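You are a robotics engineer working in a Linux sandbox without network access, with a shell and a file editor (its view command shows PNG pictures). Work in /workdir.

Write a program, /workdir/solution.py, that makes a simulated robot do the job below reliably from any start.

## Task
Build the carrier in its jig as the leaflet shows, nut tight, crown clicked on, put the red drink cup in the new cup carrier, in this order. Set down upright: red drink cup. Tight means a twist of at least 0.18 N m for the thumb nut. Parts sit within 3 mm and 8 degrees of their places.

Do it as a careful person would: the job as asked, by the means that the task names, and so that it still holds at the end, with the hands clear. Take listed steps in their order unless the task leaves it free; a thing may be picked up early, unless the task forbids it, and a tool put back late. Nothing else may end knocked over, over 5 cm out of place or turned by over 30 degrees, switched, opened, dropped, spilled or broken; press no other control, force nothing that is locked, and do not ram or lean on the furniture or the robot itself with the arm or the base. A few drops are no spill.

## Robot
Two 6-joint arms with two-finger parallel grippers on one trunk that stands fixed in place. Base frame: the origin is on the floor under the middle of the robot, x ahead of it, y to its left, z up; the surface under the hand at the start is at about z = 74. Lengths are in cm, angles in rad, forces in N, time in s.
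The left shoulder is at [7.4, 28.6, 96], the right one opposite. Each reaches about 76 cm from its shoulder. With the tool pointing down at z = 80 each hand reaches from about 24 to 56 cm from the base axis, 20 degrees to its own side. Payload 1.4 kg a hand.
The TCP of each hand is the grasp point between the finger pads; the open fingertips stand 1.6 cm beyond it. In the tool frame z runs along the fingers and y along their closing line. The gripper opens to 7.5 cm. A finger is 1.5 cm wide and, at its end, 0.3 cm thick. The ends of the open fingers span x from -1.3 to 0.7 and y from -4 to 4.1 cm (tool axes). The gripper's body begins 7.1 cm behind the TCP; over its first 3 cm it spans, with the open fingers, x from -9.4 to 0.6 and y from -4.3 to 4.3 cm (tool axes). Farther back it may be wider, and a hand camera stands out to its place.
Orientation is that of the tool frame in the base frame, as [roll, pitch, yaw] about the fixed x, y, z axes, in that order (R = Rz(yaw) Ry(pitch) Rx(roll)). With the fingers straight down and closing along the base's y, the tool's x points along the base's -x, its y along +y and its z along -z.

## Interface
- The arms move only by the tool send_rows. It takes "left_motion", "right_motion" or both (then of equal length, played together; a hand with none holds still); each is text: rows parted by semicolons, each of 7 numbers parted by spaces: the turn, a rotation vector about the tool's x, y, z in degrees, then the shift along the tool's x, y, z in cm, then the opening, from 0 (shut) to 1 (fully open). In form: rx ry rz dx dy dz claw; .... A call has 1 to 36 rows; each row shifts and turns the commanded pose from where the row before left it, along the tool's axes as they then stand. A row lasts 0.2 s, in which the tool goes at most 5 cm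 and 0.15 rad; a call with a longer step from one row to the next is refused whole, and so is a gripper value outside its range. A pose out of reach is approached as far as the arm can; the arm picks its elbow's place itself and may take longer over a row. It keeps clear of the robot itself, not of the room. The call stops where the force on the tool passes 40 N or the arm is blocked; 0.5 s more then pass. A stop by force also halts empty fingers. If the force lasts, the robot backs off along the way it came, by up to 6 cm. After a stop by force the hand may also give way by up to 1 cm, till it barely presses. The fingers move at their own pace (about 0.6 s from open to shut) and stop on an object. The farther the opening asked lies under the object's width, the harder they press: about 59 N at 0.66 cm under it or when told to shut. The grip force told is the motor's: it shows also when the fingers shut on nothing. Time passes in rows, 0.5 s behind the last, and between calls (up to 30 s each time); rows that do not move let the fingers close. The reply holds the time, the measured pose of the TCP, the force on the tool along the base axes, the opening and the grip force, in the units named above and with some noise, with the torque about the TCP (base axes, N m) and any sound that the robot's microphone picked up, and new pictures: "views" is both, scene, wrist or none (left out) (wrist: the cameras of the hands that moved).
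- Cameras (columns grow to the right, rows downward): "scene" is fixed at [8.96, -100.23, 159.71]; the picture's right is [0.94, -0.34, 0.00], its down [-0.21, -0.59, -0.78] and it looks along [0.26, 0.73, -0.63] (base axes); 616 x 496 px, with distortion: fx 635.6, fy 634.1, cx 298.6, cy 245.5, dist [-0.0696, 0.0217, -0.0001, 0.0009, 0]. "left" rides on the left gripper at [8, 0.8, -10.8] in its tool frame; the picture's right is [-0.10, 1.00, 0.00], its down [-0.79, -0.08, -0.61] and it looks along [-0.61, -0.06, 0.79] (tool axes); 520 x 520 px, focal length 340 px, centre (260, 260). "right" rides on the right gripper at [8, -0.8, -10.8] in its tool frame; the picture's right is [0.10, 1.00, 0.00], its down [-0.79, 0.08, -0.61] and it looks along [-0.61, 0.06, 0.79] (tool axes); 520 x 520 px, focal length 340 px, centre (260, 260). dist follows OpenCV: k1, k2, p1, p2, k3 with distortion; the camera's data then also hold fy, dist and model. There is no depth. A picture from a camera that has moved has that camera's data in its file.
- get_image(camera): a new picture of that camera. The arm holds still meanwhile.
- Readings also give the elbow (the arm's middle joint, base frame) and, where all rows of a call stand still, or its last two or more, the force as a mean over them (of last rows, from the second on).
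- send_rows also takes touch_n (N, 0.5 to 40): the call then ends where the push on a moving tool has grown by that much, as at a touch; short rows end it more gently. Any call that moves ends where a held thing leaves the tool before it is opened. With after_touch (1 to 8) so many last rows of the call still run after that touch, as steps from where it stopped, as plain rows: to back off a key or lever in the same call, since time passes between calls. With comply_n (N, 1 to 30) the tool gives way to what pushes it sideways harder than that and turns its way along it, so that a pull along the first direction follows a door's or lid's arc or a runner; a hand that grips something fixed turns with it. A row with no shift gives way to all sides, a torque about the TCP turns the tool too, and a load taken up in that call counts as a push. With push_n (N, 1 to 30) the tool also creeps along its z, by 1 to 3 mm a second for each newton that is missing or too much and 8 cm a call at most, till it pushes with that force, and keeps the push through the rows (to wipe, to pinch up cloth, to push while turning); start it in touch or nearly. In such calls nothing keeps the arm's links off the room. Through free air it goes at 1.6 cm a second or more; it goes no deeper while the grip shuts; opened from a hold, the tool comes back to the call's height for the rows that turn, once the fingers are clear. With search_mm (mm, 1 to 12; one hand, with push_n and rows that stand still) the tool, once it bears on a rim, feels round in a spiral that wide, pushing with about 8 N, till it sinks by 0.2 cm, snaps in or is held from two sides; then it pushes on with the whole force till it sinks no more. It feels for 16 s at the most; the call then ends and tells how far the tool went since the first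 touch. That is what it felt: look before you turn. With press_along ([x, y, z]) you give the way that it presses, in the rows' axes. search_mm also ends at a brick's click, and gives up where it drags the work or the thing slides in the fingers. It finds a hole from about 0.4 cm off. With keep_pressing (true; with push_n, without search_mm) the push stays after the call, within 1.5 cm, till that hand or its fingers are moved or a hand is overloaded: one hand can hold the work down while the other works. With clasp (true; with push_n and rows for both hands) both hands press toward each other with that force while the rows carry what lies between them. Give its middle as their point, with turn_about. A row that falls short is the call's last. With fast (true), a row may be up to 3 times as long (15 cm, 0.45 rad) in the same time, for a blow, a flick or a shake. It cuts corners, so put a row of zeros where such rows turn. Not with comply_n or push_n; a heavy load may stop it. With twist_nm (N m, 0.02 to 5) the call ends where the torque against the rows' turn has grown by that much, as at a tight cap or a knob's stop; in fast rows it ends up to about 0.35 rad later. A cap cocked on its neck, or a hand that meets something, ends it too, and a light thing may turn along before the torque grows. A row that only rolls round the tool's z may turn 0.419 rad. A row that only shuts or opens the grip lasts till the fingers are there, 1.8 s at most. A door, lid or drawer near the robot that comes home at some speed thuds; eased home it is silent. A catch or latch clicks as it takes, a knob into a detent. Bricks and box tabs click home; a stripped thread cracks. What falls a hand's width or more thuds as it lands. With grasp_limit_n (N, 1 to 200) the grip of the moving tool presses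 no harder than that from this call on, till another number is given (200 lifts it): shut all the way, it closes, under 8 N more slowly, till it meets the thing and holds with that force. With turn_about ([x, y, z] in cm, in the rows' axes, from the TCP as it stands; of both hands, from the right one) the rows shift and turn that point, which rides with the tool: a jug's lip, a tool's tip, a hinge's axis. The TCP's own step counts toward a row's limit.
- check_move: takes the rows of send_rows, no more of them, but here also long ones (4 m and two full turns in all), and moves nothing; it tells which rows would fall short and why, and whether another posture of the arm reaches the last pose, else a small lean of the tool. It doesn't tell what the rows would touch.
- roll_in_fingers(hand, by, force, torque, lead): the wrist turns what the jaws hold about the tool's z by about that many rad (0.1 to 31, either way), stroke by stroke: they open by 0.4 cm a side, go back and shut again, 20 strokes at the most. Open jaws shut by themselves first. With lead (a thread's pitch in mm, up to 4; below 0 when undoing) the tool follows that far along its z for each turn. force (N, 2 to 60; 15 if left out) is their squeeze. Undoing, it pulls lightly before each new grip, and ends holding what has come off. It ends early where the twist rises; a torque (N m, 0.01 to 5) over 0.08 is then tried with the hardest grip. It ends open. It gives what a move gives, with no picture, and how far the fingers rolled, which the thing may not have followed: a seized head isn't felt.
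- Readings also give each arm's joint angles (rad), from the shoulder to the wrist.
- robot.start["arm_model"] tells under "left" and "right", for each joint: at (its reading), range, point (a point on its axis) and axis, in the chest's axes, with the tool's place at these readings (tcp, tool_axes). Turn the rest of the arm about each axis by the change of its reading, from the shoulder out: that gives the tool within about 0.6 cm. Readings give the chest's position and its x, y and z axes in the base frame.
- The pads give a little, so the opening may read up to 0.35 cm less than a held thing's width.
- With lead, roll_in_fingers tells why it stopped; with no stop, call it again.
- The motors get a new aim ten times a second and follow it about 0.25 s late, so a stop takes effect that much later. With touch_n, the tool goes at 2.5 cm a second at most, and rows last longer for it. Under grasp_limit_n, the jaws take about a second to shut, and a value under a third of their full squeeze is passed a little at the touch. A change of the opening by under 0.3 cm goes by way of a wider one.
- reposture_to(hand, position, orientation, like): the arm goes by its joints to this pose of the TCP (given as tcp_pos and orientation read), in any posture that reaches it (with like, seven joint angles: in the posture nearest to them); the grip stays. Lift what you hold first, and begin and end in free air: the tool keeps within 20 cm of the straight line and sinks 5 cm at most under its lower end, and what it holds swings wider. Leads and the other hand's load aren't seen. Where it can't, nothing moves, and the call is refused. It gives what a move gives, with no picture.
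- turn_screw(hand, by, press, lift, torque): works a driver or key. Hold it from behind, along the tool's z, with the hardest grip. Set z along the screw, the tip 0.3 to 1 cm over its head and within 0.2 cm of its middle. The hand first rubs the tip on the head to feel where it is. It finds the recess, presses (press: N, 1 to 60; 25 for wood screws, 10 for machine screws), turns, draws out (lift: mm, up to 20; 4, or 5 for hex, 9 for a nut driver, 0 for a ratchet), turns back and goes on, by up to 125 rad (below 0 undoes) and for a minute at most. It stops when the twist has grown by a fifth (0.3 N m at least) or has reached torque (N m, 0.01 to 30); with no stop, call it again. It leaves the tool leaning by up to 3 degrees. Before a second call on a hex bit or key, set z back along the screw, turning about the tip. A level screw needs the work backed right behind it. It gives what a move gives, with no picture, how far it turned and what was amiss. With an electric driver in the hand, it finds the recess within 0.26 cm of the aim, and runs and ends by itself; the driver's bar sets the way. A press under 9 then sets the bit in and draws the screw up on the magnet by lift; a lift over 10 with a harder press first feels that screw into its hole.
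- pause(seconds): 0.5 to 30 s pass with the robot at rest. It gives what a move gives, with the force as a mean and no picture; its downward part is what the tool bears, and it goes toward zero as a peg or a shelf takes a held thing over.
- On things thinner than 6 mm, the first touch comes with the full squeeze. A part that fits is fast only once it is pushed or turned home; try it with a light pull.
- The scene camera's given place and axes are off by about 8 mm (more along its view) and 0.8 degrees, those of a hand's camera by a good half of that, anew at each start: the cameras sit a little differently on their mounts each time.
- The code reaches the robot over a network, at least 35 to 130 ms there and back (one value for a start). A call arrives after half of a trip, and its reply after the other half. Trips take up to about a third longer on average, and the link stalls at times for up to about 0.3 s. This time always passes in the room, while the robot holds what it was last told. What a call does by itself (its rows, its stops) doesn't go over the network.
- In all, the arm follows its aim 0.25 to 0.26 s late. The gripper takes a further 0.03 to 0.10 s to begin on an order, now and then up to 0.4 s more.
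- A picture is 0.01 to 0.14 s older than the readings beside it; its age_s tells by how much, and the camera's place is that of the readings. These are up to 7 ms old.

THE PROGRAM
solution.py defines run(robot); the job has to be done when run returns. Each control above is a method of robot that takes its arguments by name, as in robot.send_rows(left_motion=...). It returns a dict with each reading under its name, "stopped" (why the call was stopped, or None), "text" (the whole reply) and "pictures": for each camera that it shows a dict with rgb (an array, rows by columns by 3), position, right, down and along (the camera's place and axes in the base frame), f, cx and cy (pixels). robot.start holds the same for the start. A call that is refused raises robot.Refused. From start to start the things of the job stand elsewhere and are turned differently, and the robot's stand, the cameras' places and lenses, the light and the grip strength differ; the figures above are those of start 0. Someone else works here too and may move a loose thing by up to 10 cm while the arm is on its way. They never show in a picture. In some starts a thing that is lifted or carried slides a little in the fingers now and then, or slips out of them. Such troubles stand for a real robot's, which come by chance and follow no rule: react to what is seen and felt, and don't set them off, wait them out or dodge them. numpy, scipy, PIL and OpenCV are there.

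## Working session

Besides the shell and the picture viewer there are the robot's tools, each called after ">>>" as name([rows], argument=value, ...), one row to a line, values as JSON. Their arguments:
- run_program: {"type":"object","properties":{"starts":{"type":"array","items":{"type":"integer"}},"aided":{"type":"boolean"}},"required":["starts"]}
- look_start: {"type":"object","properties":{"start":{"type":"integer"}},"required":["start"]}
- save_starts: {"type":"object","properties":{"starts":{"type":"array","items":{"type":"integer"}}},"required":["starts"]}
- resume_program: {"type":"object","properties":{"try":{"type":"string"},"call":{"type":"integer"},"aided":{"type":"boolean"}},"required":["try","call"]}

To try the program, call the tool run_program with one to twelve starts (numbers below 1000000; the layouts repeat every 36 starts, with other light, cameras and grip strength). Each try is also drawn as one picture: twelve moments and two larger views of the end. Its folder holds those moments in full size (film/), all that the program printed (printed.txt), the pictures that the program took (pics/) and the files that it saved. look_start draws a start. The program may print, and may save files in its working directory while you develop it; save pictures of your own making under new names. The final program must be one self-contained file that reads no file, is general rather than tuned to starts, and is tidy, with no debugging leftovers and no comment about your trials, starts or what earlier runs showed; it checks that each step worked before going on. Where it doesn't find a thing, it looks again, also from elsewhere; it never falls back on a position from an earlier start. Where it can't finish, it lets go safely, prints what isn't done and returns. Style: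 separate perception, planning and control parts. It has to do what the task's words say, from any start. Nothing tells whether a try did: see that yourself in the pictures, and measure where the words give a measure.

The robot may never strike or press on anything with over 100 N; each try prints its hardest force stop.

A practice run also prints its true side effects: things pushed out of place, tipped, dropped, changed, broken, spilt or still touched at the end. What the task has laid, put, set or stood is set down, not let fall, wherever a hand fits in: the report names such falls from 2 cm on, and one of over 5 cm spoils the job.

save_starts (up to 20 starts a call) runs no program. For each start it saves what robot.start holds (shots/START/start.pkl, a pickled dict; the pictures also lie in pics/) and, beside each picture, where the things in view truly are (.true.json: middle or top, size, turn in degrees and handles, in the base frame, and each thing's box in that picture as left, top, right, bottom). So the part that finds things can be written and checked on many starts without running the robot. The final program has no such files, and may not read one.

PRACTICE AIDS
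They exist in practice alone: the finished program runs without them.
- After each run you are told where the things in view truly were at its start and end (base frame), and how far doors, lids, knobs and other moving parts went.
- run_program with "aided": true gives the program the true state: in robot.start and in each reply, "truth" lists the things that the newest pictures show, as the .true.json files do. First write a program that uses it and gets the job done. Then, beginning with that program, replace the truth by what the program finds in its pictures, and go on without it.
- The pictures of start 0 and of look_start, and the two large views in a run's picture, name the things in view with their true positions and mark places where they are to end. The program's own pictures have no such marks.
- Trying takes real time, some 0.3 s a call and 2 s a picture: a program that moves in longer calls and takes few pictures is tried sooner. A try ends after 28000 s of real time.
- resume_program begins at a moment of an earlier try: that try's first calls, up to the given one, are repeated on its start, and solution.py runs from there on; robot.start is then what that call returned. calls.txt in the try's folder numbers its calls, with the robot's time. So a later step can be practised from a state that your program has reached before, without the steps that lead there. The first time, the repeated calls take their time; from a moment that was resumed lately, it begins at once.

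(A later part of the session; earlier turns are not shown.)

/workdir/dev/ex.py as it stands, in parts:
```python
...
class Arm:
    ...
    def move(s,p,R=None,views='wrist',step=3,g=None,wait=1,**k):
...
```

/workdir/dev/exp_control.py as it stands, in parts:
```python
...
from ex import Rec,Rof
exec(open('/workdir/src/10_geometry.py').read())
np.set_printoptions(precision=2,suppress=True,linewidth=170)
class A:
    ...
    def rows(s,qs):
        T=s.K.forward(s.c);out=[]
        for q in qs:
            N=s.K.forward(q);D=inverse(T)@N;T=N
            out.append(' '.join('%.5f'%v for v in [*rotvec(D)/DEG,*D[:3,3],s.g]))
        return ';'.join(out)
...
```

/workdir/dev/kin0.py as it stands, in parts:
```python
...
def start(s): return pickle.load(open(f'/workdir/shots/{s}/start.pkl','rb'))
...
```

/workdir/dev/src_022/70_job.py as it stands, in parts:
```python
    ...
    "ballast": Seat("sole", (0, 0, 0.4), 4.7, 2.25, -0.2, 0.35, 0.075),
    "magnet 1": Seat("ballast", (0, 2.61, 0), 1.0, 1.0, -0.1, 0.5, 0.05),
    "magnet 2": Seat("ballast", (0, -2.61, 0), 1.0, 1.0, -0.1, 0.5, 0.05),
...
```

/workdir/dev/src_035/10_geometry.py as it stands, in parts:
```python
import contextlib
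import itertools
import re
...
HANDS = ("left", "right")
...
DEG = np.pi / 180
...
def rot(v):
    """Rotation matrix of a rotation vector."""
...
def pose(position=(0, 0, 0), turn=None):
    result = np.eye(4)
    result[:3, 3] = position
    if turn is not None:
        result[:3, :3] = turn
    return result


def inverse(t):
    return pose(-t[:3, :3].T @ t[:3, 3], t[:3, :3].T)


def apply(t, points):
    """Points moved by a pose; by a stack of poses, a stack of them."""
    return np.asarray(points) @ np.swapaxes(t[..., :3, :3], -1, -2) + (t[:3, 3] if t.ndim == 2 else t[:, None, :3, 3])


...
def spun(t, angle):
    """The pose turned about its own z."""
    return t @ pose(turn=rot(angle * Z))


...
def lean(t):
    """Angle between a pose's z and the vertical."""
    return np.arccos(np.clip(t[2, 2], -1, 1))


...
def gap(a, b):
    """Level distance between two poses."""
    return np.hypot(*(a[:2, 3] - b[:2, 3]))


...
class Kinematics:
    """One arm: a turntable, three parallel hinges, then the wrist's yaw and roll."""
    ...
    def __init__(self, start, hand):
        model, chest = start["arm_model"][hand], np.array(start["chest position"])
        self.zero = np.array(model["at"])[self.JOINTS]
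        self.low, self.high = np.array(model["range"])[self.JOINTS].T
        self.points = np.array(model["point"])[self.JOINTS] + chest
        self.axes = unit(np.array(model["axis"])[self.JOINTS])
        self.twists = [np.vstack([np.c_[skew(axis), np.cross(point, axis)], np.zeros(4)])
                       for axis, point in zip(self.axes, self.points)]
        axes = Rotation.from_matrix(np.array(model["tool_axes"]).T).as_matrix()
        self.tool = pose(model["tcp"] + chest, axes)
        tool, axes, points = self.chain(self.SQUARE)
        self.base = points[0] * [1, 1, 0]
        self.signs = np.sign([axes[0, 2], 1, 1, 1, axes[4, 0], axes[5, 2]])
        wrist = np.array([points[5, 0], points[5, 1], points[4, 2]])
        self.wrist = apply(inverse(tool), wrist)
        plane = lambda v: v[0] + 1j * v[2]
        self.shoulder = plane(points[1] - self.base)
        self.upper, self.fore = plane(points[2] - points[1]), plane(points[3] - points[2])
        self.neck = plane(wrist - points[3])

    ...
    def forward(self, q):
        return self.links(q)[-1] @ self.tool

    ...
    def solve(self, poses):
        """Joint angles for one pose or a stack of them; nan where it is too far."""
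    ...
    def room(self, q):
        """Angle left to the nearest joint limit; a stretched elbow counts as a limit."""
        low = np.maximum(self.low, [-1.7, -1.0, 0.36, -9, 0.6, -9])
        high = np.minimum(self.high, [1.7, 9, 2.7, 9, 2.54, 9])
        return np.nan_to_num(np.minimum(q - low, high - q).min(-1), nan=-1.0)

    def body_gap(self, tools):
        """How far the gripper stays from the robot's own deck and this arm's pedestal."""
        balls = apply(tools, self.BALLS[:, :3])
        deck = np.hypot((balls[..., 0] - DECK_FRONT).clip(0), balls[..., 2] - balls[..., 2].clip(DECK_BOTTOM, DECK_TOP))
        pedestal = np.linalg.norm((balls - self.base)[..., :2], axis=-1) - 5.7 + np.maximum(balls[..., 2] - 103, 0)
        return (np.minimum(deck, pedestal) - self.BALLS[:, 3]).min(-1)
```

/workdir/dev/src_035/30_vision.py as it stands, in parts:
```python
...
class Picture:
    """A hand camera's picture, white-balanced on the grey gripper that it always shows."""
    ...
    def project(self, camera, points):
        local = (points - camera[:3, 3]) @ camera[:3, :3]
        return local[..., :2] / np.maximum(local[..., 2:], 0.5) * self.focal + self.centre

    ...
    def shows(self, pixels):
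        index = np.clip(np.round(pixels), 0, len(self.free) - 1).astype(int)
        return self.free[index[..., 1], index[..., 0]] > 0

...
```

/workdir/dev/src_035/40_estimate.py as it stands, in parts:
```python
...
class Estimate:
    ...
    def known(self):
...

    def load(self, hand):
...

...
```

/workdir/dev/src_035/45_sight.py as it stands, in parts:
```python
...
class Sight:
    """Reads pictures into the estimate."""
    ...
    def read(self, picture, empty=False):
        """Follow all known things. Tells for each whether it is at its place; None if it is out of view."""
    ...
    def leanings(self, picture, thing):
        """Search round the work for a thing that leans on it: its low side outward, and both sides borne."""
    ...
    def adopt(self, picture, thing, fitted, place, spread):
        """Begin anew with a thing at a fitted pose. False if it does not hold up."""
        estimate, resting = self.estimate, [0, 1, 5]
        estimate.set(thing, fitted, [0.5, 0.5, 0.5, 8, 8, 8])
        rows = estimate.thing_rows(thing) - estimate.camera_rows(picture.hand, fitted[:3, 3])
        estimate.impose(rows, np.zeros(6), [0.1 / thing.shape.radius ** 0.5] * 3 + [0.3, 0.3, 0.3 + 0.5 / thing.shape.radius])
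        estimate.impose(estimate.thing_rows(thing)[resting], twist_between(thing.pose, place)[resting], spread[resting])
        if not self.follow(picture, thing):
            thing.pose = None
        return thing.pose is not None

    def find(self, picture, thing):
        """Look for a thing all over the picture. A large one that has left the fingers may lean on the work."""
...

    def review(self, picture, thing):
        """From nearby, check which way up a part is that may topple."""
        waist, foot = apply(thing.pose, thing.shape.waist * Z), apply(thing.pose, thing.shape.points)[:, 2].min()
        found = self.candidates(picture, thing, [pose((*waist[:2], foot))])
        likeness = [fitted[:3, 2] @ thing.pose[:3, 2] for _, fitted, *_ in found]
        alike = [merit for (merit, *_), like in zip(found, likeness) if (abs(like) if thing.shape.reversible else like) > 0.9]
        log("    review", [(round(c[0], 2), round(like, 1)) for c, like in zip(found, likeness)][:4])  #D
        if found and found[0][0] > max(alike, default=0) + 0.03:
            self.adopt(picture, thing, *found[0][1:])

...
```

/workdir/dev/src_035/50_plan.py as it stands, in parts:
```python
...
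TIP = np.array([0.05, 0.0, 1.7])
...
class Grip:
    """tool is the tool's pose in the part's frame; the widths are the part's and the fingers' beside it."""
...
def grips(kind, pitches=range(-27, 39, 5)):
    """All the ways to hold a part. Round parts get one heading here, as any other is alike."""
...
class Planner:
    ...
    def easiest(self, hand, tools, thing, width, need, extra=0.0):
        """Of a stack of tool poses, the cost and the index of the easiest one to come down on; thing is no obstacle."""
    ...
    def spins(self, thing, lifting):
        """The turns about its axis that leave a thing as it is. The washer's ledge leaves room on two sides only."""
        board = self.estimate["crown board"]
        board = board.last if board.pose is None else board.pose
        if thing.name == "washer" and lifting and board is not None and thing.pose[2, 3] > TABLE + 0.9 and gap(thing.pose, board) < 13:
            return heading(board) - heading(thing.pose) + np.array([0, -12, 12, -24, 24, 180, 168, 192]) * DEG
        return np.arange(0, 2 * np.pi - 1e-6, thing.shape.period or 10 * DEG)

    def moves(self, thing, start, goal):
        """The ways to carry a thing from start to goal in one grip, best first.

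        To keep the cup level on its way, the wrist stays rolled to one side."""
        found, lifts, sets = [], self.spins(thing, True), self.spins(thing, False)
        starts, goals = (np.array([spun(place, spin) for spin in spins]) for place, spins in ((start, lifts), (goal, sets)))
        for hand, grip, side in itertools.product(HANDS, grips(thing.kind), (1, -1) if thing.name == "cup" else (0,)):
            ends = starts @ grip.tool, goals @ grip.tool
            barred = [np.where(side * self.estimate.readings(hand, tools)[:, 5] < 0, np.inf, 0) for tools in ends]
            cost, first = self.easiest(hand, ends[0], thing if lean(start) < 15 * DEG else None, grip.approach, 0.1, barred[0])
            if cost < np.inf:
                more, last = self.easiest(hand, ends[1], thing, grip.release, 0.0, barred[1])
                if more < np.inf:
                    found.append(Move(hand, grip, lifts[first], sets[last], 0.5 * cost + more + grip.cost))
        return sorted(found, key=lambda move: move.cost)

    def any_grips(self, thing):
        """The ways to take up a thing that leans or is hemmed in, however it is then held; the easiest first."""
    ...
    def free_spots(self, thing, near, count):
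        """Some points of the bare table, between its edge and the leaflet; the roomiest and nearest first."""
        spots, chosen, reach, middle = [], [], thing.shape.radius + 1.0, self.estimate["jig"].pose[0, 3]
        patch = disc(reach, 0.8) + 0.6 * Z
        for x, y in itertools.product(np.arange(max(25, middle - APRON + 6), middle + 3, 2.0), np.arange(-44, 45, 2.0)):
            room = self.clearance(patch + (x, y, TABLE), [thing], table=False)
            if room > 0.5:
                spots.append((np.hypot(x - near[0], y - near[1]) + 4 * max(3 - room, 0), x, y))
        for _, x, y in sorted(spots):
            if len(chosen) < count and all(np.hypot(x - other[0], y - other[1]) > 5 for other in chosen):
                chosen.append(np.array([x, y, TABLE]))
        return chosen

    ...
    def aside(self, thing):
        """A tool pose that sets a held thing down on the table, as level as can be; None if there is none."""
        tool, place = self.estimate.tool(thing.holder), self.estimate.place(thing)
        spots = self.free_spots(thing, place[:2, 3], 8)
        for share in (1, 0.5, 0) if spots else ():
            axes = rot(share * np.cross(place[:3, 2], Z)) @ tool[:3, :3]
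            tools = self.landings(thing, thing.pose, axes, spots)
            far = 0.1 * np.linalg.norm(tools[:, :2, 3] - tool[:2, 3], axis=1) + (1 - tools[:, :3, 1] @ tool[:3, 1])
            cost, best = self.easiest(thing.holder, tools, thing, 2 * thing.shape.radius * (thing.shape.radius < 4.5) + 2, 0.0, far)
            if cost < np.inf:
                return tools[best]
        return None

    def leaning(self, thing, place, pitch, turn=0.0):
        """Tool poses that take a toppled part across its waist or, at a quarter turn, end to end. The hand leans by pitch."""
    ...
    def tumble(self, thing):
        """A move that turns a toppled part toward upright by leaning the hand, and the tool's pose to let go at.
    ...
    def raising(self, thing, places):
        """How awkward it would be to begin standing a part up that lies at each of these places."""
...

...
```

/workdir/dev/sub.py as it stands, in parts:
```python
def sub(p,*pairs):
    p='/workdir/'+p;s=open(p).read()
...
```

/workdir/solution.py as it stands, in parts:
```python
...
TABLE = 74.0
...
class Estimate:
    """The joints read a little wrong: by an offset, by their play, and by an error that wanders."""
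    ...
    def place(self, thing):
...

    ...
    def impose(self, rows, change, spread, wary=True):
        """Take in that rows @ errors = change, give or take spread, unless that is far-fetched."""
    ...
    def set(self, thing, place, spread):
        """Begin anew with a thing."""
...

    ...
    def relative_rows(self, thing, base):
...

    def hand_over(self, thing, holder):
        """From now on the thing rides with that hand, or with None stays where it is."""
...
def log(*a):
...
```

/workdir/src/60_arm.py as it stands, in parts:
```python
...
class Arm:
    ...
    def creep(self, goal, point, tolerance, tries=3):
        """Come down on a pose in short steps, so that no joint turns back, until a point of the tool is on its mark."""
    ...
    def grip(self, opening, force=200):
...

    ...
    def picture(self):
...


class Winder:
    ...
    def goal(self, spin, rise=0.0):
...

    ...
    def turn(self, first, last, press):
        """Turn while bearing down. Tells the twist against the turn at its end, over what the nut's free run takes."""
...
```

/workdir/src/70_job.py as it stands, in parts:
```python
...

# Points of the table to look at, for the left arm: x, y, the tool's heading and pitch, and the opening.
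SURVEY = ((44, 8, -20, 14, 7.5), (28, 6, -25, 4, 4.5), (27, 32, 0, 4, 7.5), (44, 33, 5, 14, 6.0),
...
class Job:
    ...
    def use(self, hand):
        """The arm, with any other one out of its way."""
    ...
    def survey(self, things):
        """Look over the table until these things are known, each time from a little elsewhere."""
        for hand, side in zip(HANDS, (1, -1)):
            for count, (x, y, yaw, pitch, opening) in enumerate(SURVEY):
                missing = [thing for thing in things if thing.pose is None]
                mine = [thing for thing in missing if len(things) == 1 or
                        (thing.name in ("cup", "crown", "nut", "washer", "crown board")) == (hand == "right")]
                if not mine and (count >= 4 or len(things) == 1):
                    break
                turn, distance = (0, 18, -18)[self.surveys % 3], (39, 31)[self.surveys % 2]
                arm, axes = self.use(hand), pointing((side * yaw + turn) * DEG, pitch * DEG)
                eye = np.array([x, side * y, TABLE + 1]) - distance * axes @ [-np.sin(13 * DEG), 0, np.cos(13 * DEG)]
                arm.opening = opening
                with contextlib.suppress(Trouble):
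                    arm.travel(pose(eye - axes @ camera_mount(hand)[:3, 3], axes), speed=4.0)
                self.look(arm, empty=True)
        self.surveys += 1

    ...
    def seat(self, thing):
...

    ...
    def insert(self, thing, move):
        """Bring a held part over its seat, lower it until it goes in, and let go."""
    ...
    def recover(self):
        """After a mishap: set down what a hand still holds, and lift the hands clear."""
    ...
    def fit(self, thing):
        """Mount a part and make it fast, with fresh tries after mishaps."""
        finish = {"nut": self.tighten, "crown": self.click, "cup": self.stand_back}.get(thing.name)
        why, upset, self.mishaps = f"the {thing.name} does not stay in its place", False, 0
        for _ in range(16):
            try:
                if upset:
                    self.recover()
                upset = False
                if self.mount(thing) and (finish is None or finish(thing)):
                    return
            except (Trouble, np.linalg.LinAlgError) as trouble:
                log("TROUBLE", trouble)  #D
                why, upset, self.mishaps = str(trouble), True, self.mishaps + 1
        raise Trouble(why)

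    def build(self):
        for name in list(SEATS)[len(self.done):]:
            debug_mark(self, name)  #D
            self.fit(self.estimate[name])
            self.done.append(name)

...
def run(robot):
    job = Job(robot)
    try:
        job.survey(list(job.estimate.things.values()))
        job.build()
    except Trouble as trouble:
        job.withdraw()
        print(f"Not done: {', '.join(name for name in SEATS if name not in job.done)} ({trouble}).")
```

```bash
cd /workdir && cat src/30_vision.py
```

```text
# ======================================================================================
# Perception: pictures, and fitting a shape's edges to them
# ======================================================================================

def sample(image, at):
    at = at.astype(np.float32)
    return cv2.remap(image, at[..., 0], at[..., 1], cv2.INTER_LINEAR, borderMode=cv2.BORDER_REPLICATE)


def ramp(value, low, high):
    return np.clip((value - low) / (high - low), 0, 1)


class Picture:
    """A hand camera's picture, white-balanced on the grey gripper that it always shows."""

    def __init__(self, data, hand, width):
        self.hand, self.width, self.rgb = hand, width, data["rgb"]
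        self.focal, self.centre = data["f"], np.array([data["cx"], data["cy"]]) - 0.5
        rgb = self.rgb.astype(np.float32)
        self.colours = cv2.GaussianBlur(rgb, (0, 0), 0.7)
        grey = np.median(cv2.blur(rgb[-80:-10, 130:-130], (7, 7)).reshape(-1, 3), 0) + 1
        balanced = cv2.GaussianBlur(rgb, (0, 0), 1.0) * (grey[1] / grey)
        logs = np.log(balanced + 8)
        self.red, self.blue = logs[..., 0] - logs[..., 1], logs[..., 2] - logs[..., 1]
        self.light = np.log(self.colours.mean(2) + 15)
        self.grain = np.percentile(np.linalg.norm(np.diff(cv2.blur(self.colours, (1, 3)), axis=1), axis=2), 40)
        self.tones, self.fields = {}, {}
        self.free = np.ones(rgb.shape[:2], np.uint8)

    def project(self, camera, points):
        local = (points - camera[:3, 3]) @ camera[:3, :3]
        return local[..., :2] / np.maximum(local[..., 2:], 0.5) * self.focal + self.centre

    def on_level(self, camera, pixel, z):
        """The point at height z that shows at a pixel; None above the horizon."""
        ray = camera[:3, :3] @ np.r_[(pixel - self.centre) / self.focal, 1]
        return camera[:3, 3] + ray * (z - camera[2, 3]) / ray[2] if ray[2] < -0.2 else None

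    def mask_gripper(self, mount):
        hidden = np.zeros_like(self.free)
        for finger in finger_contours(self.hand, self.width):
            pad = finger[3, 1]
            root = [(0.55, pad, -1.0), (0.6, pad, -7.0), (-6.0, pad, -5.0), finger[0] * [1, 1.12, 1.3]]
            for points in (np.vstack([finger[1:6], root[:1]]), np.vstack([finger[[0, 1, 5, 6]], root])):
                cv2.fillConvexPoly(hidden, cv2.convexHull(self.project(mount, points).astype(np.int32)), 1)
        hidden[int(self.project(mount, np.array([-4.4, 0, -2.9]))[1]):] = 1
        self.free = 1 - cv2.dilate(hidden, np.ones((7, 7), np.uint8))
        self.free[:4] = self.free[:, :4] = self.free[:, -4:] = 0

    def mask_deck(self, camera):
        pixels = np.indices(self.free.shape)[::-1].transpose(1, 2, 0)
        rays = np.dstack([(pixels - self.centre) / self.focal, np.ones(self.free.shape)]) @ camera[:3, :3].T
        self.free[behind_deck(camera[:3, 3], rays, 0.35)] = 0

    def shows(self, pixels):
        index = np.clip(np.round(pixels), 0, len(self.free) - 1).astype(int)
        return self.free[index[..., 1], index[..., 0]] > 0

    def tone(self, name):
        """A map that is high inside a thing of that tone; a step of one is a clear edge."""
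        if name not in self.tones:
            red, blue = self.red, self.blue
            self.tones[name] = {
                "blue": lambda: ramp(blue - red, 0.25, 0.6),
                "green": lambda: ramp(np.minimum(-red, -blue), 0.15, 0.5),
                "red": lambda: ramp(red + np.minimum(blue + 0.3, 0), 0.3, 0.8),
                "drink": lambda: ramp(red + np.minimum(blue + 0.25, 0), 0.12, 0.42),
                "brown": lambda: ramp(np.minimum(2 * red, -blue), 0.08, 0.27) * ramp(red - blue, 1.0, 0.8),
                "gold": lambda: ramp(-blue, 0.3, 0.75) * ramp(red, -0.15, 0.0) * ramp(red + blue, -0.1, -0.4),
                "dark": lambda: -5 * self.light,
                "light": lambda: 7 * self.light,
                "any": lambda: 7 * self.light,
            }[name]().astype(np.float32)
        return self.tones[name]

    def field(self, name):
        """The direction in which a tone falls, near clear edges, spread over a few pixels."""
        if name not in self.fields:
            smooth = cv2.GaussianBlur(self.tone(name), (0, 0), 1.5)
            slope = np.dstack([cv2.Sobel(smooth, cv2.CV_32F, *order) for order in ((1, 0), (0, 1))]) / -8
            self.fields[name] = slope / np.sqrt((slope ** 2).sum(2, keepdims=True) + 0.06 ** 2) * self.free[..., None]
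        return self.fields[name]

    def blobs(self, name):
        """Middle and area of each patch of a colour."""
        mask = ((self.tone(name) > 0.6) & (self.free > 0)).astype(np.uint8)
        count, _, stats, middles = cv2.connectedComponentsWithStats(mask)
        return [(middles[i], stats[i, cv2.CC_STAT_AREA]) for i in range(1, count)]

    def border(self, name):
        """The pixels round the largest patch of a colour, with its dents filled."""
        mask = (self.tone(name) > 0.5).astype(np.uint8)
        patches = cv2.findContours(mask, cv2.RETR_EXTERNAL, cv2.CHAIN_APPROX_NONE)[0]
        if not patches:
            return []
        filled = cv2.fillConvexPoly(np.zeros_like(mask), cv2.convexHull(max(patches, key=cv2.contourArea)), 1)
        return cv2.findContours(filled, cv2.RETR_EXTERNAL, cv2.CHAIN_APPROX_NONE)[0][0][:, 0]


class Edges:
    """Points on the edges that a camera should see of something, and how they lie in its picture.

    A weight below zero marks the rim of a hole."""

    def __init__(self, picture, camera, contours, place, blockers=(), masked=True):
        contours = [c for c in contours if len(c[0]) and c[3] != "none"]
        points = apply(place, np.vstack([c[0] for c in contours]))
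        tangents, outward = (np.vstack([c[i] for c in contours]) @ place[:3, :3].T for i in (1, 2))
        tones, weights = (np.concatenate([[c[i]] * len(c[0]) for c in contours]) for i in (3, 4))
        pixels = picture.project(camera, points)
        along = unit(picture.project(camera, points + 0.01 * tangents) - pixels)
        normals = np.c_[along[:, 1], -along[:, 0]]
        normals *= np.where(((picture.project(camera, points + 0.01 * outward) - pixels) * normals).sum(1) < 0, -1, 1)[:, None]
        keep = picture.shows(pixels) if masked else (abs(pixels - picture.centre) < picture.centre - 4).all(1)
        for shape, where in blockers:
            local = inverse(where)
            ahead, eye = apply(local, points), apply(local, camera[:3, 3])
            for solid in shape.solids:
                keep &= solid.clear or ~solid.hides(ahead, eye)
        self.picture, self.camera, self.origin = picture, camera, place[:3, 3]
        self.share = abs(weights[keep]).sum() / abs(weights).sum()
        self.points, self.pixels, self.normals = points[keep], pixels[keep], normals[keep]
        self.tones, self.weights, self.outer = tones[keep], abs(weights[keep]), weights[keep] > 0.5

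    def join(self, others, origin):
        for name in ("points", "pixels", "normals", "tones", "weights", "outer"):
            setattr(self, name, np.concatenate([getattr(edges, name) for edges in [self, *others]]))
        self.origin = origin
        return self

    def slopes(self):
        """Pixels along each normal per turn and shift of the thing, and per blur that swells it."""
        local = apply(inverse(self.camera), self.points)
        pull = np.c_[self.normals, -(self.normals * local[:, :2]).sum(1) / local[:, 2]] / local[:, 2:]
        pull = self.picture.focal * pull @ self.camera[:3, :3].T
        return np.c_[np.cross(self.points - self.origin, pull), pull, self.outer]

    def scan(self, shifts, limit=70):
        """How well the picture agrees with the edges, for each of many shifts in space."""
        pick = np.unique(np.linspace(0, len(self.points) - 1, limit).astype(int))
        moved = (self.points[pick, None] + shifts).astype(np.float32)
        pixels, total = self.picture.project(self.camera.astype(np.float32), moved), 0
        for tone in set(self.tones[pick]):
            rows = self.tones[pick] == tone
            field = sample(self.picture.field(tone), pixels[rows])
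            normals = self.normals[pick][rows].astype(np.float32)
            agree = field[..., 0] * normals[:, :1] + field[..., 1] * normals[:, 1:]
            agree = agree * agree * agree
            total = total + self.weights[pick][rows] @ (abs(agree) if tone == "any" else np.maximum(agree, -0.2))
        return total / self.weights[pick].sum()

    def measure(self, reach):
        """Distance along each normal to the likeliest edge in the picture, and how clear that is."""
        steps = np.arange(-np.ceil(reach) - 2.5, np.ceil(reach) + 2.6, 0.5)
        line = self.pixels[:, None] + steps[:, None] * self.normals[:, None]
        aside = np.c_[-self.normals[:, 1], self.normals[:, 0]][:, None]
        left, middle, right = (sample(self.picture.colours, line + k * aside) for k in (-1.2, 0, 1.2))
        profile = (left + middle + right) / 3
        rise = np.linalg.norm(profile[:, 5:-3] - profile[:, 3:-5], axis=2)
        slant = np.linalg.norm(left - right, axis=2)[:, 4:-4] / 2.4
        clear = rise ** 2 / (rise ** 2 + (1.5 + 2.5 * self.picture.grain) ** 2 + 3 * slant ** 2)
        for tone in set(self.tones) - {"any"}:
            rows = self.tones == tone
            values = sample(self.picture.tone(tone), line[rows])
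            clear[rows] *= ramp(values[:, :-8] - values[:, 8:], 0, 0.5)
        clear[:, 1:-1] *= (rise[:, 1:-1] >= rise[:, 2:]) & (rise[:, 1:-1] >= rise[:, :-2])
        clear[:, [0, -1]] = 0
        steps = steps[4:-4]
        best = np.clip((clear * (rise + 5) ** 0.4 * np.exp(-(steps / reach) ** 2)).argmax(1), 1, len(steps) - 2)
        rows = np.arange(len(best))
        before, peak, after = (rise[rows, best + k] for k in (-1, 0, 1))
        fine = np.clip(0.5 * (before - after) / np.minimum(before - 2 * peak + after, -1e-6), -1, 1)
        return steps[best] + 0.5 * fine, clear[rows, best]


@dataclass
class Fit:
    """A fitted twist, as a multiple of the prior's root, with what is left of the prior's spread."""
    steps: np.ndarray
    spread: np.ndarray
    twist: np.ndarray
    support: float
    share: float

    @property
    def surprise(self):
        return self.steps @ self.steps

    @property
    def merit(self):
        return self.support + 0.2 * self.share - 0.005 * self.surprise


def fit_edges(edges_at, root):
    """Find the twist that lays edges_at(twist) on the picture; root is a root of its prior covariance."""
    edges = edges_at(np.zeros(6))
    if len(edges.points) < 8:
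        return None
    sight = edges.points.mean(0) - edges.camera[:3, 3]
    across = np.linalg.svd(sight[None])[2][1:]
    pixel = np.linalg.norm(sight) / edges.picture.focal
    pull = across @ np.c_[-skew(edges.points.mean(0) - edges.origin), np.eye(3)] @ root
    spread = pull @ pull.T + (0.3 * pixel) ** 2 * np.eye(2)
    gain = pull.T @ np.linalg.inv(spread)
    slopes = edges.slopes()[:, :6] @ root
    reach = np.clip(2.5 + 2 * np.sqrt((slopes @ (np.eye(6) - gain @ pull) * slopes).sum(1).mean()), 3, 14)
    extent, starts = min(3.5 * np.sqrt(np.linalg.eigvalsh(spread)[-1]), 3.0), [np.zeros(2)]
    if extent > 3 * pixel:
        line = np.linspace(-extent, extent, min(int(extent / pixel) * 2 + 1, 41))
        shifts = grid(line, line)
        score, starts = edges.scan(shifts @ across) - 0.008 * (shifts @ np.linalg.inv(spread) * shifts).sum(1), []
        floor = score.max() - 0.25
        while len(starts) < 3 and score.max() > floor:
            starts.append(shifts[score.argmax()])
            score[np.linalg.norm(shifts - starts[-1], axis=1) < 4.5 * pixel] = -9
    best = None
    for start in starts:
        fit = refine(edges_at, root, np.r_[gain @ start, 0], reach)
        if fit and (best is None or fit.merit > best.merit):
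            best = fit
        if best and best.support > 0.88:
            break
    return best


def refine(edges_at, root, steps, reach):
    """Gauss-Newton with a narrowing search. The seventh step is how much blur swells the thing."""
    scale = np.block([[root, np.zeros((6, 1))], [np.zeros((1, 6)), 0.25]])
    while True:
        edges = edges_at(root @ steps[:6])
        if len(edges.points) < 8:
            return None
        offsets, clear = edges.measure(reach)
        slopes = edges.slopes() @ scale
        wanted = offsets + slopes[:, :6] @ steps[:6]
        trust = edges.weights * clear * min(1, 60 / len(offsets)) / max(0.4, reach / 8) ** 2
        for width in (reach, reach / 2, reach / 3):
            weights = trust / (1 + ((wanted - slopes @ steps) / width) ** 2) ** 2
            information = np.eye(7) + slopes.T @ (slopes * weights[:, None])
            steps = np.linalg.solve(information, slopes.T @ (weights * wanted))
        if reach < 2.3:
            break
        reach = max(0.7 * reach, 2.0)
    fits = (abs(wanted - slopes @ steps) < 1.1) * ramp(clear, 0.1, 0.5)
    weights = edges.weights ** 2
    return Fit(steps[:6], np.linalg.inv(information)[:6, :6], root @ steps[:6],
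               fits @ weights / weights.sum(), edges.share)
```

```bash
cd /workdir && python3 - <<'E'
import sys; sys.path.insert(0,'dev')
from sub import sub
sub('src/70_job.py','''# Points of the table to look at,''','''# What ends a step: a trouble, or sums that fail because a fit is degenerate or a thing is no longer known.
SETBACKS = (Trouble, ValueError, TypeError, IndexError)

# Points of the table to look at,''',
'''            except (Trouble, np.linalg.LinAlgError) as trouble:
                log("TROUBLE", trouble)  #D
''','''            except SETBACKS as trouble:
                log("TROUBLE", trouble, "" if isinstance(trouble, Trouble) else traceback.format_exc())  #D
''',
'''    def build(self):
''','''    def build(self):
        if not self.surveys:  #D
            pass  #D
''',
'''            with contextlib.suppress(Trouble):
                self.recover()
                return self.use(None)''','''            with contextlib.suppress(*SETBACKS):
                self.recover()
                return self.use(None)''',
'''    try:
        job.survey(list(job.estimate.things.values()))
        job.build()''','''    with contextlib.suppress(*SETBACKS):
        job.survey(list(job.estimate.things.values()))
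    try:
        job.build()''')
sub('src/70_job.py','''        if not self.surveys:  #D
            pass  #D
''','')
sub('src/40_estimate.py','''    @property
    def toppled(self):''','''    @property
    def latest(self):
        """Its pose or, if it is lost, the one it had."""
        return self.last if self.pose is None else self.pose

    @property
    def toppled(self):''')
sub('src/50_plan.py','''        board = self.estimate["crown board"]
        board = board.last if board.pose is None else board.pose
''','''        board = self.estimate["crown board"].latest
''','self.estimate["jig"].pose[0, 3]','self.estimate["jig"].latest[0, 3]')
sub('src/10_geometry.py','''import contextlib
''','''"""Builds the cup carrier in its jig and sets the drink cup in it.

Perception fits the parts' edges to the hand cameras' pictures and keeps all places, and the arms' own errors, in one
Kalman filter. Planning chooses hands, grips and free ways. Control drives the soft arms. The job ties them together.
"""
import contextlib
''','''        plane = lambda v: v[0] + 1j * v[2]
''','''        plane = np.array([1, 0, 1j]).dot
''')
E
python3 dev/build.py final && python3 -c "import solution" && grep -n "log(\|debug\|#D" solution.py; awk 'length>132{print FILENAME": "FNR": "length}' solution.py; wc solution.py; python3 -m pyflakes solution.py 2>&1 | head; python3 - <<'E'
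import pickle,sys
sys.path.insert(0,'/workdir')
import solution as s, numpy as np
st=pickle.load(open('/workdir/shots/6/start.pkl','rb'))
k=s.Kinematics(st,'left'); print(k.shoulder,k.upper,k.fore,k.neck, np.abs(k.solve(k.forward(k.zero))-k.zero).max())
E
grep -n "^def \|^class \|^    def " solution.py | sed 's/.*\(def\|class\) \([A-Za-z_0-9]*\).*/\2/' | sort -u | while read n; do c=$(grep -c "\b$n\b" solution.py); [ $c -lt 2 ] && echo unused $n; done
```

```text
479:        logs = np.log(balanced + 8)
481:        self.light = np.log(self.colours.mean(2) + 15)
1108:                    ranked.append((abs(np.log(size)), *point))
solution.py: 1128: 137
solution.py: 1153: 137
solution.py: 1380: 133
solution.py: 1410: 135
solution.py: 1509: 135
solution.py: 1536: 140
  2350  14621 122398 solution.py
python3.13: No module named pyflakes
(1.9992246781216423+96j) (-0.0003170544147499399+26.404516564520947j) (24.49877294413649+5.99909062149402j) (0.0008525636999792141-7.404361969869967j) 6.688835277912641e-05
unused __getitem__
```

```bash
cd /workdir && awk 'length>125{print FNR": "length": "$0}' solution.py
```

```text
569: 127:         normals *= np.where(((picture.project(camera, points + 0.01 * outward) - pixels) * normals).sum(1) < 0, -1, 1)[:, None]
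1128: 137:             if np.linalg.norm((place - camera)[:3, 3]) < 54 and picture.shows(picture.project(camera, place[:3, 3] + shifts[::7])).any():
1153: 137:         rims = np.vstack([apply(other.pose, other.shape.points) for other in self.estimate.known() if other.built] + [[jig.pose[:3, 3]]])
1252: 126:         estimate.impose(rows, np.zeros(6), [0.1 / thing.shape.radius ** 0.5] * 3 + [0.3, 0.3, 0.3 + 0.5 / thing.shape.radius])
1270: 126:         alike = [merit for (merit, *_), like in zip(found, likeness) if (abs(like) if thing.shape.reversible else like) > 0.9]
1380: 133:         return np.minimum(kinematics.room(joints), np.nan_to_num(kinematics.body_gap(kinematics.forward(joints)) - self.margin) / 10)
1410: 135:         if thing.name == "washer" and lifting and board is not None and thing.pose[2, 3] > TABLE + 0.9 and gap(thing.pose, board) < 13:
1423: 127:             cost, first = self.easiest(hand, ends[0], thing if lean(start) < 15 * DEG else None, grip.approach, 0.1, barred[0])
1482: 132:             cost, best = self.easiest(thing.holder, tools, thing, 2 * thing.shape.radius * (thing.shape.radius < 4.5) + 2, 0.0, far)
1488: 126:         """Tool poses that take a toppled part across its waist or, at a quarter turn, end to end. The hand leans by pitch."""
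1509: 135:                         yield cost + 3 * (1.6 - spare), hand, Grip(inverse(thing.pose) @ group[best], width, span + spare, width + 1.6)
1529: 130:             more, index = self.easiest(hand, tools, thing, grip.release, 0.1, self.raising(thing, tools @ held) if lying else 0.0)
1536: 140:         tools = np.array([[self.leaning(thing, place, pitch)[side] for place in places] for pitch, side in ((36 * DEG, 1), (-35 * DEG, 0))])
1879: 127:             twist, spin, loaded = self.turn(spin, spin + way * step, press), spin + way * step, loaded + step * (twist >= 0.15)
1961: 127:         hands = sorted(HANDS, key=lambda hand: np.linalg.norm(point - self.arms[hand].kinematics.base) + 8 * self.parked[hand])
2027: 127:         self.estimate.impose(self.estimate.relative_rows(thing, self.estimate[seat.base])[parts], change[parts], spread[parts])
2050: 126:         over = apply(thing.pose, thing.shape.points)[:, 2].max() - apply(spun(thing.pose, move.lift_spin) @ grip.tool, TIP)[2]
2121: 129:             arm.creep(goal(seat.entry + 0.25, aside), thing.pose[:3, 3], 0.08 + 0.2 * seat.play, 7 if thing.name == "cup" else 3)
```

```bash
cd /workdir && python3 - <<'E'
import sys; sys.path.insert(0,'dev')
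from sub import sub
sub('src/10_geometry.py','''        plane = np.array([1, 0, 1j]).dot
        self.shoulder = plane(points[1] - self.base)
        self.upper, self.fore = plane(points[2] - points[1]), plane(points[3] - points[2])
        self.neck = plane(wrist - points[3])
''','''        limbs = np.diff([self.base, *points[1:4], wrist], axis=0)
        self.shoulder, self.upper, self.fore, self.neck = limbs[:, 0] + 1j * limbs[:, 2]
''')
sub('src/30_vision.py','''        normals *= np.where(((picture.project(camera, points + 0.01 * outward) - pixels) * normals).sum(1) < 0, -1, 1)[:, None]
''','''        away = picture.project(camera, points + 0.01 * outward) - pixels
        normals *= np.where((away * normals).sum(1) < 0, -1, 1)[:, None]
''')
sub('src/45_sight.py','''            if np.linalg.norm((place - camera)[:3, 3]) < 54 and picture.shows(picture.project(camera, place[:3, 3] + shifts[::7])).any():
''','''            near = np.linalg.norm((place - camera)[:3, 3]) < 54
            if near and picture.shows(picture.project(camera, place[:3, 3] + shifts[::7])).any():
''','''        rims = np.vstack([apply(other.pose, other.shape.points) for other in self.estimate.known() if other.built] + [[jig.pose[:3, 3]]])
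''','''        built = [other for other in self.estimate.known() if other.built]
        rims = np.vstack([jig.pose[:3, 3], *(apply(other.pose, other.shape.points) for other in built)])
''','''        estimate, resting = self.estimate, [0, 1, 5]
''','''        estimate, resting, radius = self.estimate, [0, 1, 5], thing.shape.radius
''','''[0.1 / thing.shape.radius ** 0.5] * 3 + [0.3, 0.3, 0.3 + 0.5 / thing.shape.radius])''','''[0.1 / radius ** 0.5] * 3 + [0.3, 0.3, 0.3 + 0.5 / radius])''',
'''        likeness = [fitted[:3, 2] @ thing.pose[:3, 2] for _, fitted, *_ in found]
        alike = [merit for (merit, *_), like in zip(found, likeness) if (abs(like) if thing.shape.reversible else like) > 0.9]
''','''        likeness = [fitted[:3, 2] @ thing.pose[:3, 2] for _, fitted, *_ in found]
        likeness = np.abs(likeness) if thing.shape.reversible else likeness
        alike = [merit for (merit, *_), like in zip(found, likeness) if like > 0.9]
''')
sub('src/50_plan.py','''        return np.minimum(kinematics.room(joints), np.nan_to_num(kinematics.body_gap(kinematics.forward(joints)) - self.margin) / 10)
''','''        body = np.nan_to_num(kinematics.body_gap(kinematics.forward(joints)) - self.margin)
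        return np.minimum(kinematics.room(joints), body / 10)
''','''        board = self.estimate["crown board"].latest
        if thing.name == "washer" and lifting and board is not None and thing.pose[2, 3] > TABLE + 0.9 and gap(thing.pose, board) < 13:
''','''        board = self.estimate["crown board"].latest
        on_ledge = thing.name == "washer" and lifting and thing.pose[2, 3] > TABLE + 0.9
        if on_ledge and board is not None and gap(thing.pose, board) < 13:
''','''            cost, first = self.easiest(hand, ends[0], thing if lean(start) < 15 * DEG else None, grip.approach, 0.1, barred[0])
''','''            cost, first = self.easiest(hand, ends[0], thing if level else None, grip.approach, 0.1, barred[0])
''','''        found, lifts, sets = [], self.spins(thing, True), self.spins(thing, False)
''','''        found, lifts, sets, level = [], self.spins(thing, True), self.spins(thing, False), lean(start) < 15 * DEG
''','''        spots = self.free_spots(thing, place[:2, 3], 8)
        for share''','''        spots, opening = self.free_spots(thing, place[:2, 3], 8), 2 * thing.shape.radius * (thing.shape.radius < 4.5) + 2
        for share''','''thing, 2 * thing.shape.radius * (thing.shape.radius < 4.5) + 2, 0.0, far)''','''thing, opening, 0.0, far)''',
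'''"""Tool poses that take a toppled part across its waist or, at a quarter turn, end to end. The hand leans by pitch."""''',
'''"""Tool poses, leaning by pitch, that take a toppled part across its waist or, at a quarter turn, end to end."""''',
'''                        yield cost + 3 * (1.6 - spare), hand, Grip(inverse(thing.pose) @ group[best], width, span + spare, width + 1.6)
''','''                        grip = Grip(inverse(thing.pose) @ group[best], width, span + spare, width + 1.6)
                        yield cost + 3 * (1.6 - spare), hand, grip
''','''            more, index = self.easiest(hand, tools, thing, grip.release, 0.1, self.raising(thing, tools @ held) if lying else 0.0)
''','''            afterwards = self.raising(thing, tools @ held) if lying else 0.0
            more, index = self.easiest(hand, tools, thing, grip.release, 0.1, afterwards)
''','''        tools = np.array([[self.leaning(thing, place, pitch)[side] for place in places] for pitch, side in ((36 * DEG, 1), (-35 * DEG, 0))])
''','''        tools = np.array([[self.leaning(thing, place, pitch * DEG)[side] for place in places]
                          for pitch, side in ((36, 1), (-35, 0))])
''')
sub('src/60_arm.py','''            twist, spin, loaded = self.turn(spin, spin + way * step, press), spin + way * step, loaded + step * (twist >= 0.15)
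''','''            loaded += step * (twist >= 0.15)
            twist, spin = self.turn(spin, spin + way * step, press), spin + way * step
''')
sub('src/70_job.py','''        hands = sorted(HANDS, key=lambda hand: np.linalg.norm(point - self.arms[hand].kinematics.base) + 8 * self.parked[hand])
        for hand in hands:
''','''        far = {hand: np.linalg.norm(point - arm.kinematics.base) + 8 * self.parked[hand] for hand, arm in self.arms.items()}
        for hand in sorted(HANDS, key=far.get):
''','''        self.estimate.impose(self.estimate.relative_rows(thing, self.estimate[seat.base])[parts], change[parts], spread[parts])
''','''        rows = self.estimate.relative_rows(thing, self.estimate[seat.base])
        self.estimate.impose(rows[parts], change[parts], spread[parts])
''','''        over = apply(thing.pose, thing.shape.points)[:, 2].max() - apply(spun(thing.pose, move.lift_spin) @ grip.tool, TIP)[2]
''','''        top = apply(thing.pose, thing.shape.points)[:, 2].max()
        over = top - apply(spun(thing.pose, move.lift_spin) @ grip.tool, TIP)[2]
''','''            arm.creep(goal(seat.entry + 0.25, aside), thing.pose[:3, 3], 0.08 + 0.2 * seat.play, 7 if thing.name == "cup" else 3)
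''','''            tries = 7 if thing.name == "cup" else 3
            arm.creep(goal(seat.entry + 0.25, aside), thing.pose[:3, 3], 0.08 + 0.2 * seat.play, tries)
''')
E
python3 dev/build.py final && awk 'length>125{print FNR": "length": "$0}' solution.py; python3 - <<'E'
import pickle,sys
sys.path.insert(0,'/workdir')
import solution as s, numpy as np
st=pickle.load(open('/workdir/shots/6/start.pkl','rb'))
k=s.Kinematics(st,'left'); print(k.shoulder,k.upper,k.fore,k.neck, np.abs(k.solve(k.forward(k.zero))-k.zero).max())
# exercise the rarely used planner / sight paths offline
E=s.Estimate(st); P=s.Planner(E)
E.set(E['jig'],s.pose((45,0,74)),[.01]*6)
E.set(E['nut'],s.pose((33,10,75.35),s.rot(np.pi/2*s.Y)),[.01]*6)
m,t=P.tumble(E['nut']); print(m.hand,m.cost,t[:3,3]); print(len(P.any_grips(E['nut'])))
E.set(E['washer'],s.pose((38,-15,76)),[.01]*6); E.set(E['crown board'],s.pose((45,-19,74)),[.01]*6)
print(P.spins(E['washer'],True), len(P.moves(E['washer'],E['washer'].pose,s.pose((45,0,78)))))
E.set(E['magnet 1'],s.pose((33,-5,74)),[.01]*6); E.hand_over(E['magnet 1'],'right'); E['magnet 1'].pose=s.inverse(s.grips('magnet')[5].tool)
print(P.aside(E['magnet 1'])[:3,3])
S=s.Sight(E); pic=s.Picture(st['pictures']['left'],'left',7.5); print(S.read(pic,True).values()); print(len(S.leanings(pic,E['shell']))); S.review(pic,E['nut'])
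for t in E.things.values():
    if t.pose is None: print(t.name,S.find(pic,t),end='; ')
E
rm -rf dev/src_038; cp -r src dev/src_038
```

```text
(1.9992246781216423+96j) (-0.0003170544147499399+26.404516564520947j) (24.49877294413649+5.99909062149402j) (0.0008525636999792141-7.404361969869967j) 6.688835277912641e-05
left 3.3005952805034093 [32.17008478 -7.4232471  76.11488388]
166
[ 0.         -0.20943951  0.20943951 -0.41887902  0.41887902  3.14159265
  2.93215314  3.35103216] 23
[ 30.57082359 -19.99358732  76.59723838]
dict_values([None, None, None, None, None])
0
sole True; shell False; ballast True; crown False; cup False; magnet 2 False; sole board True; 
```

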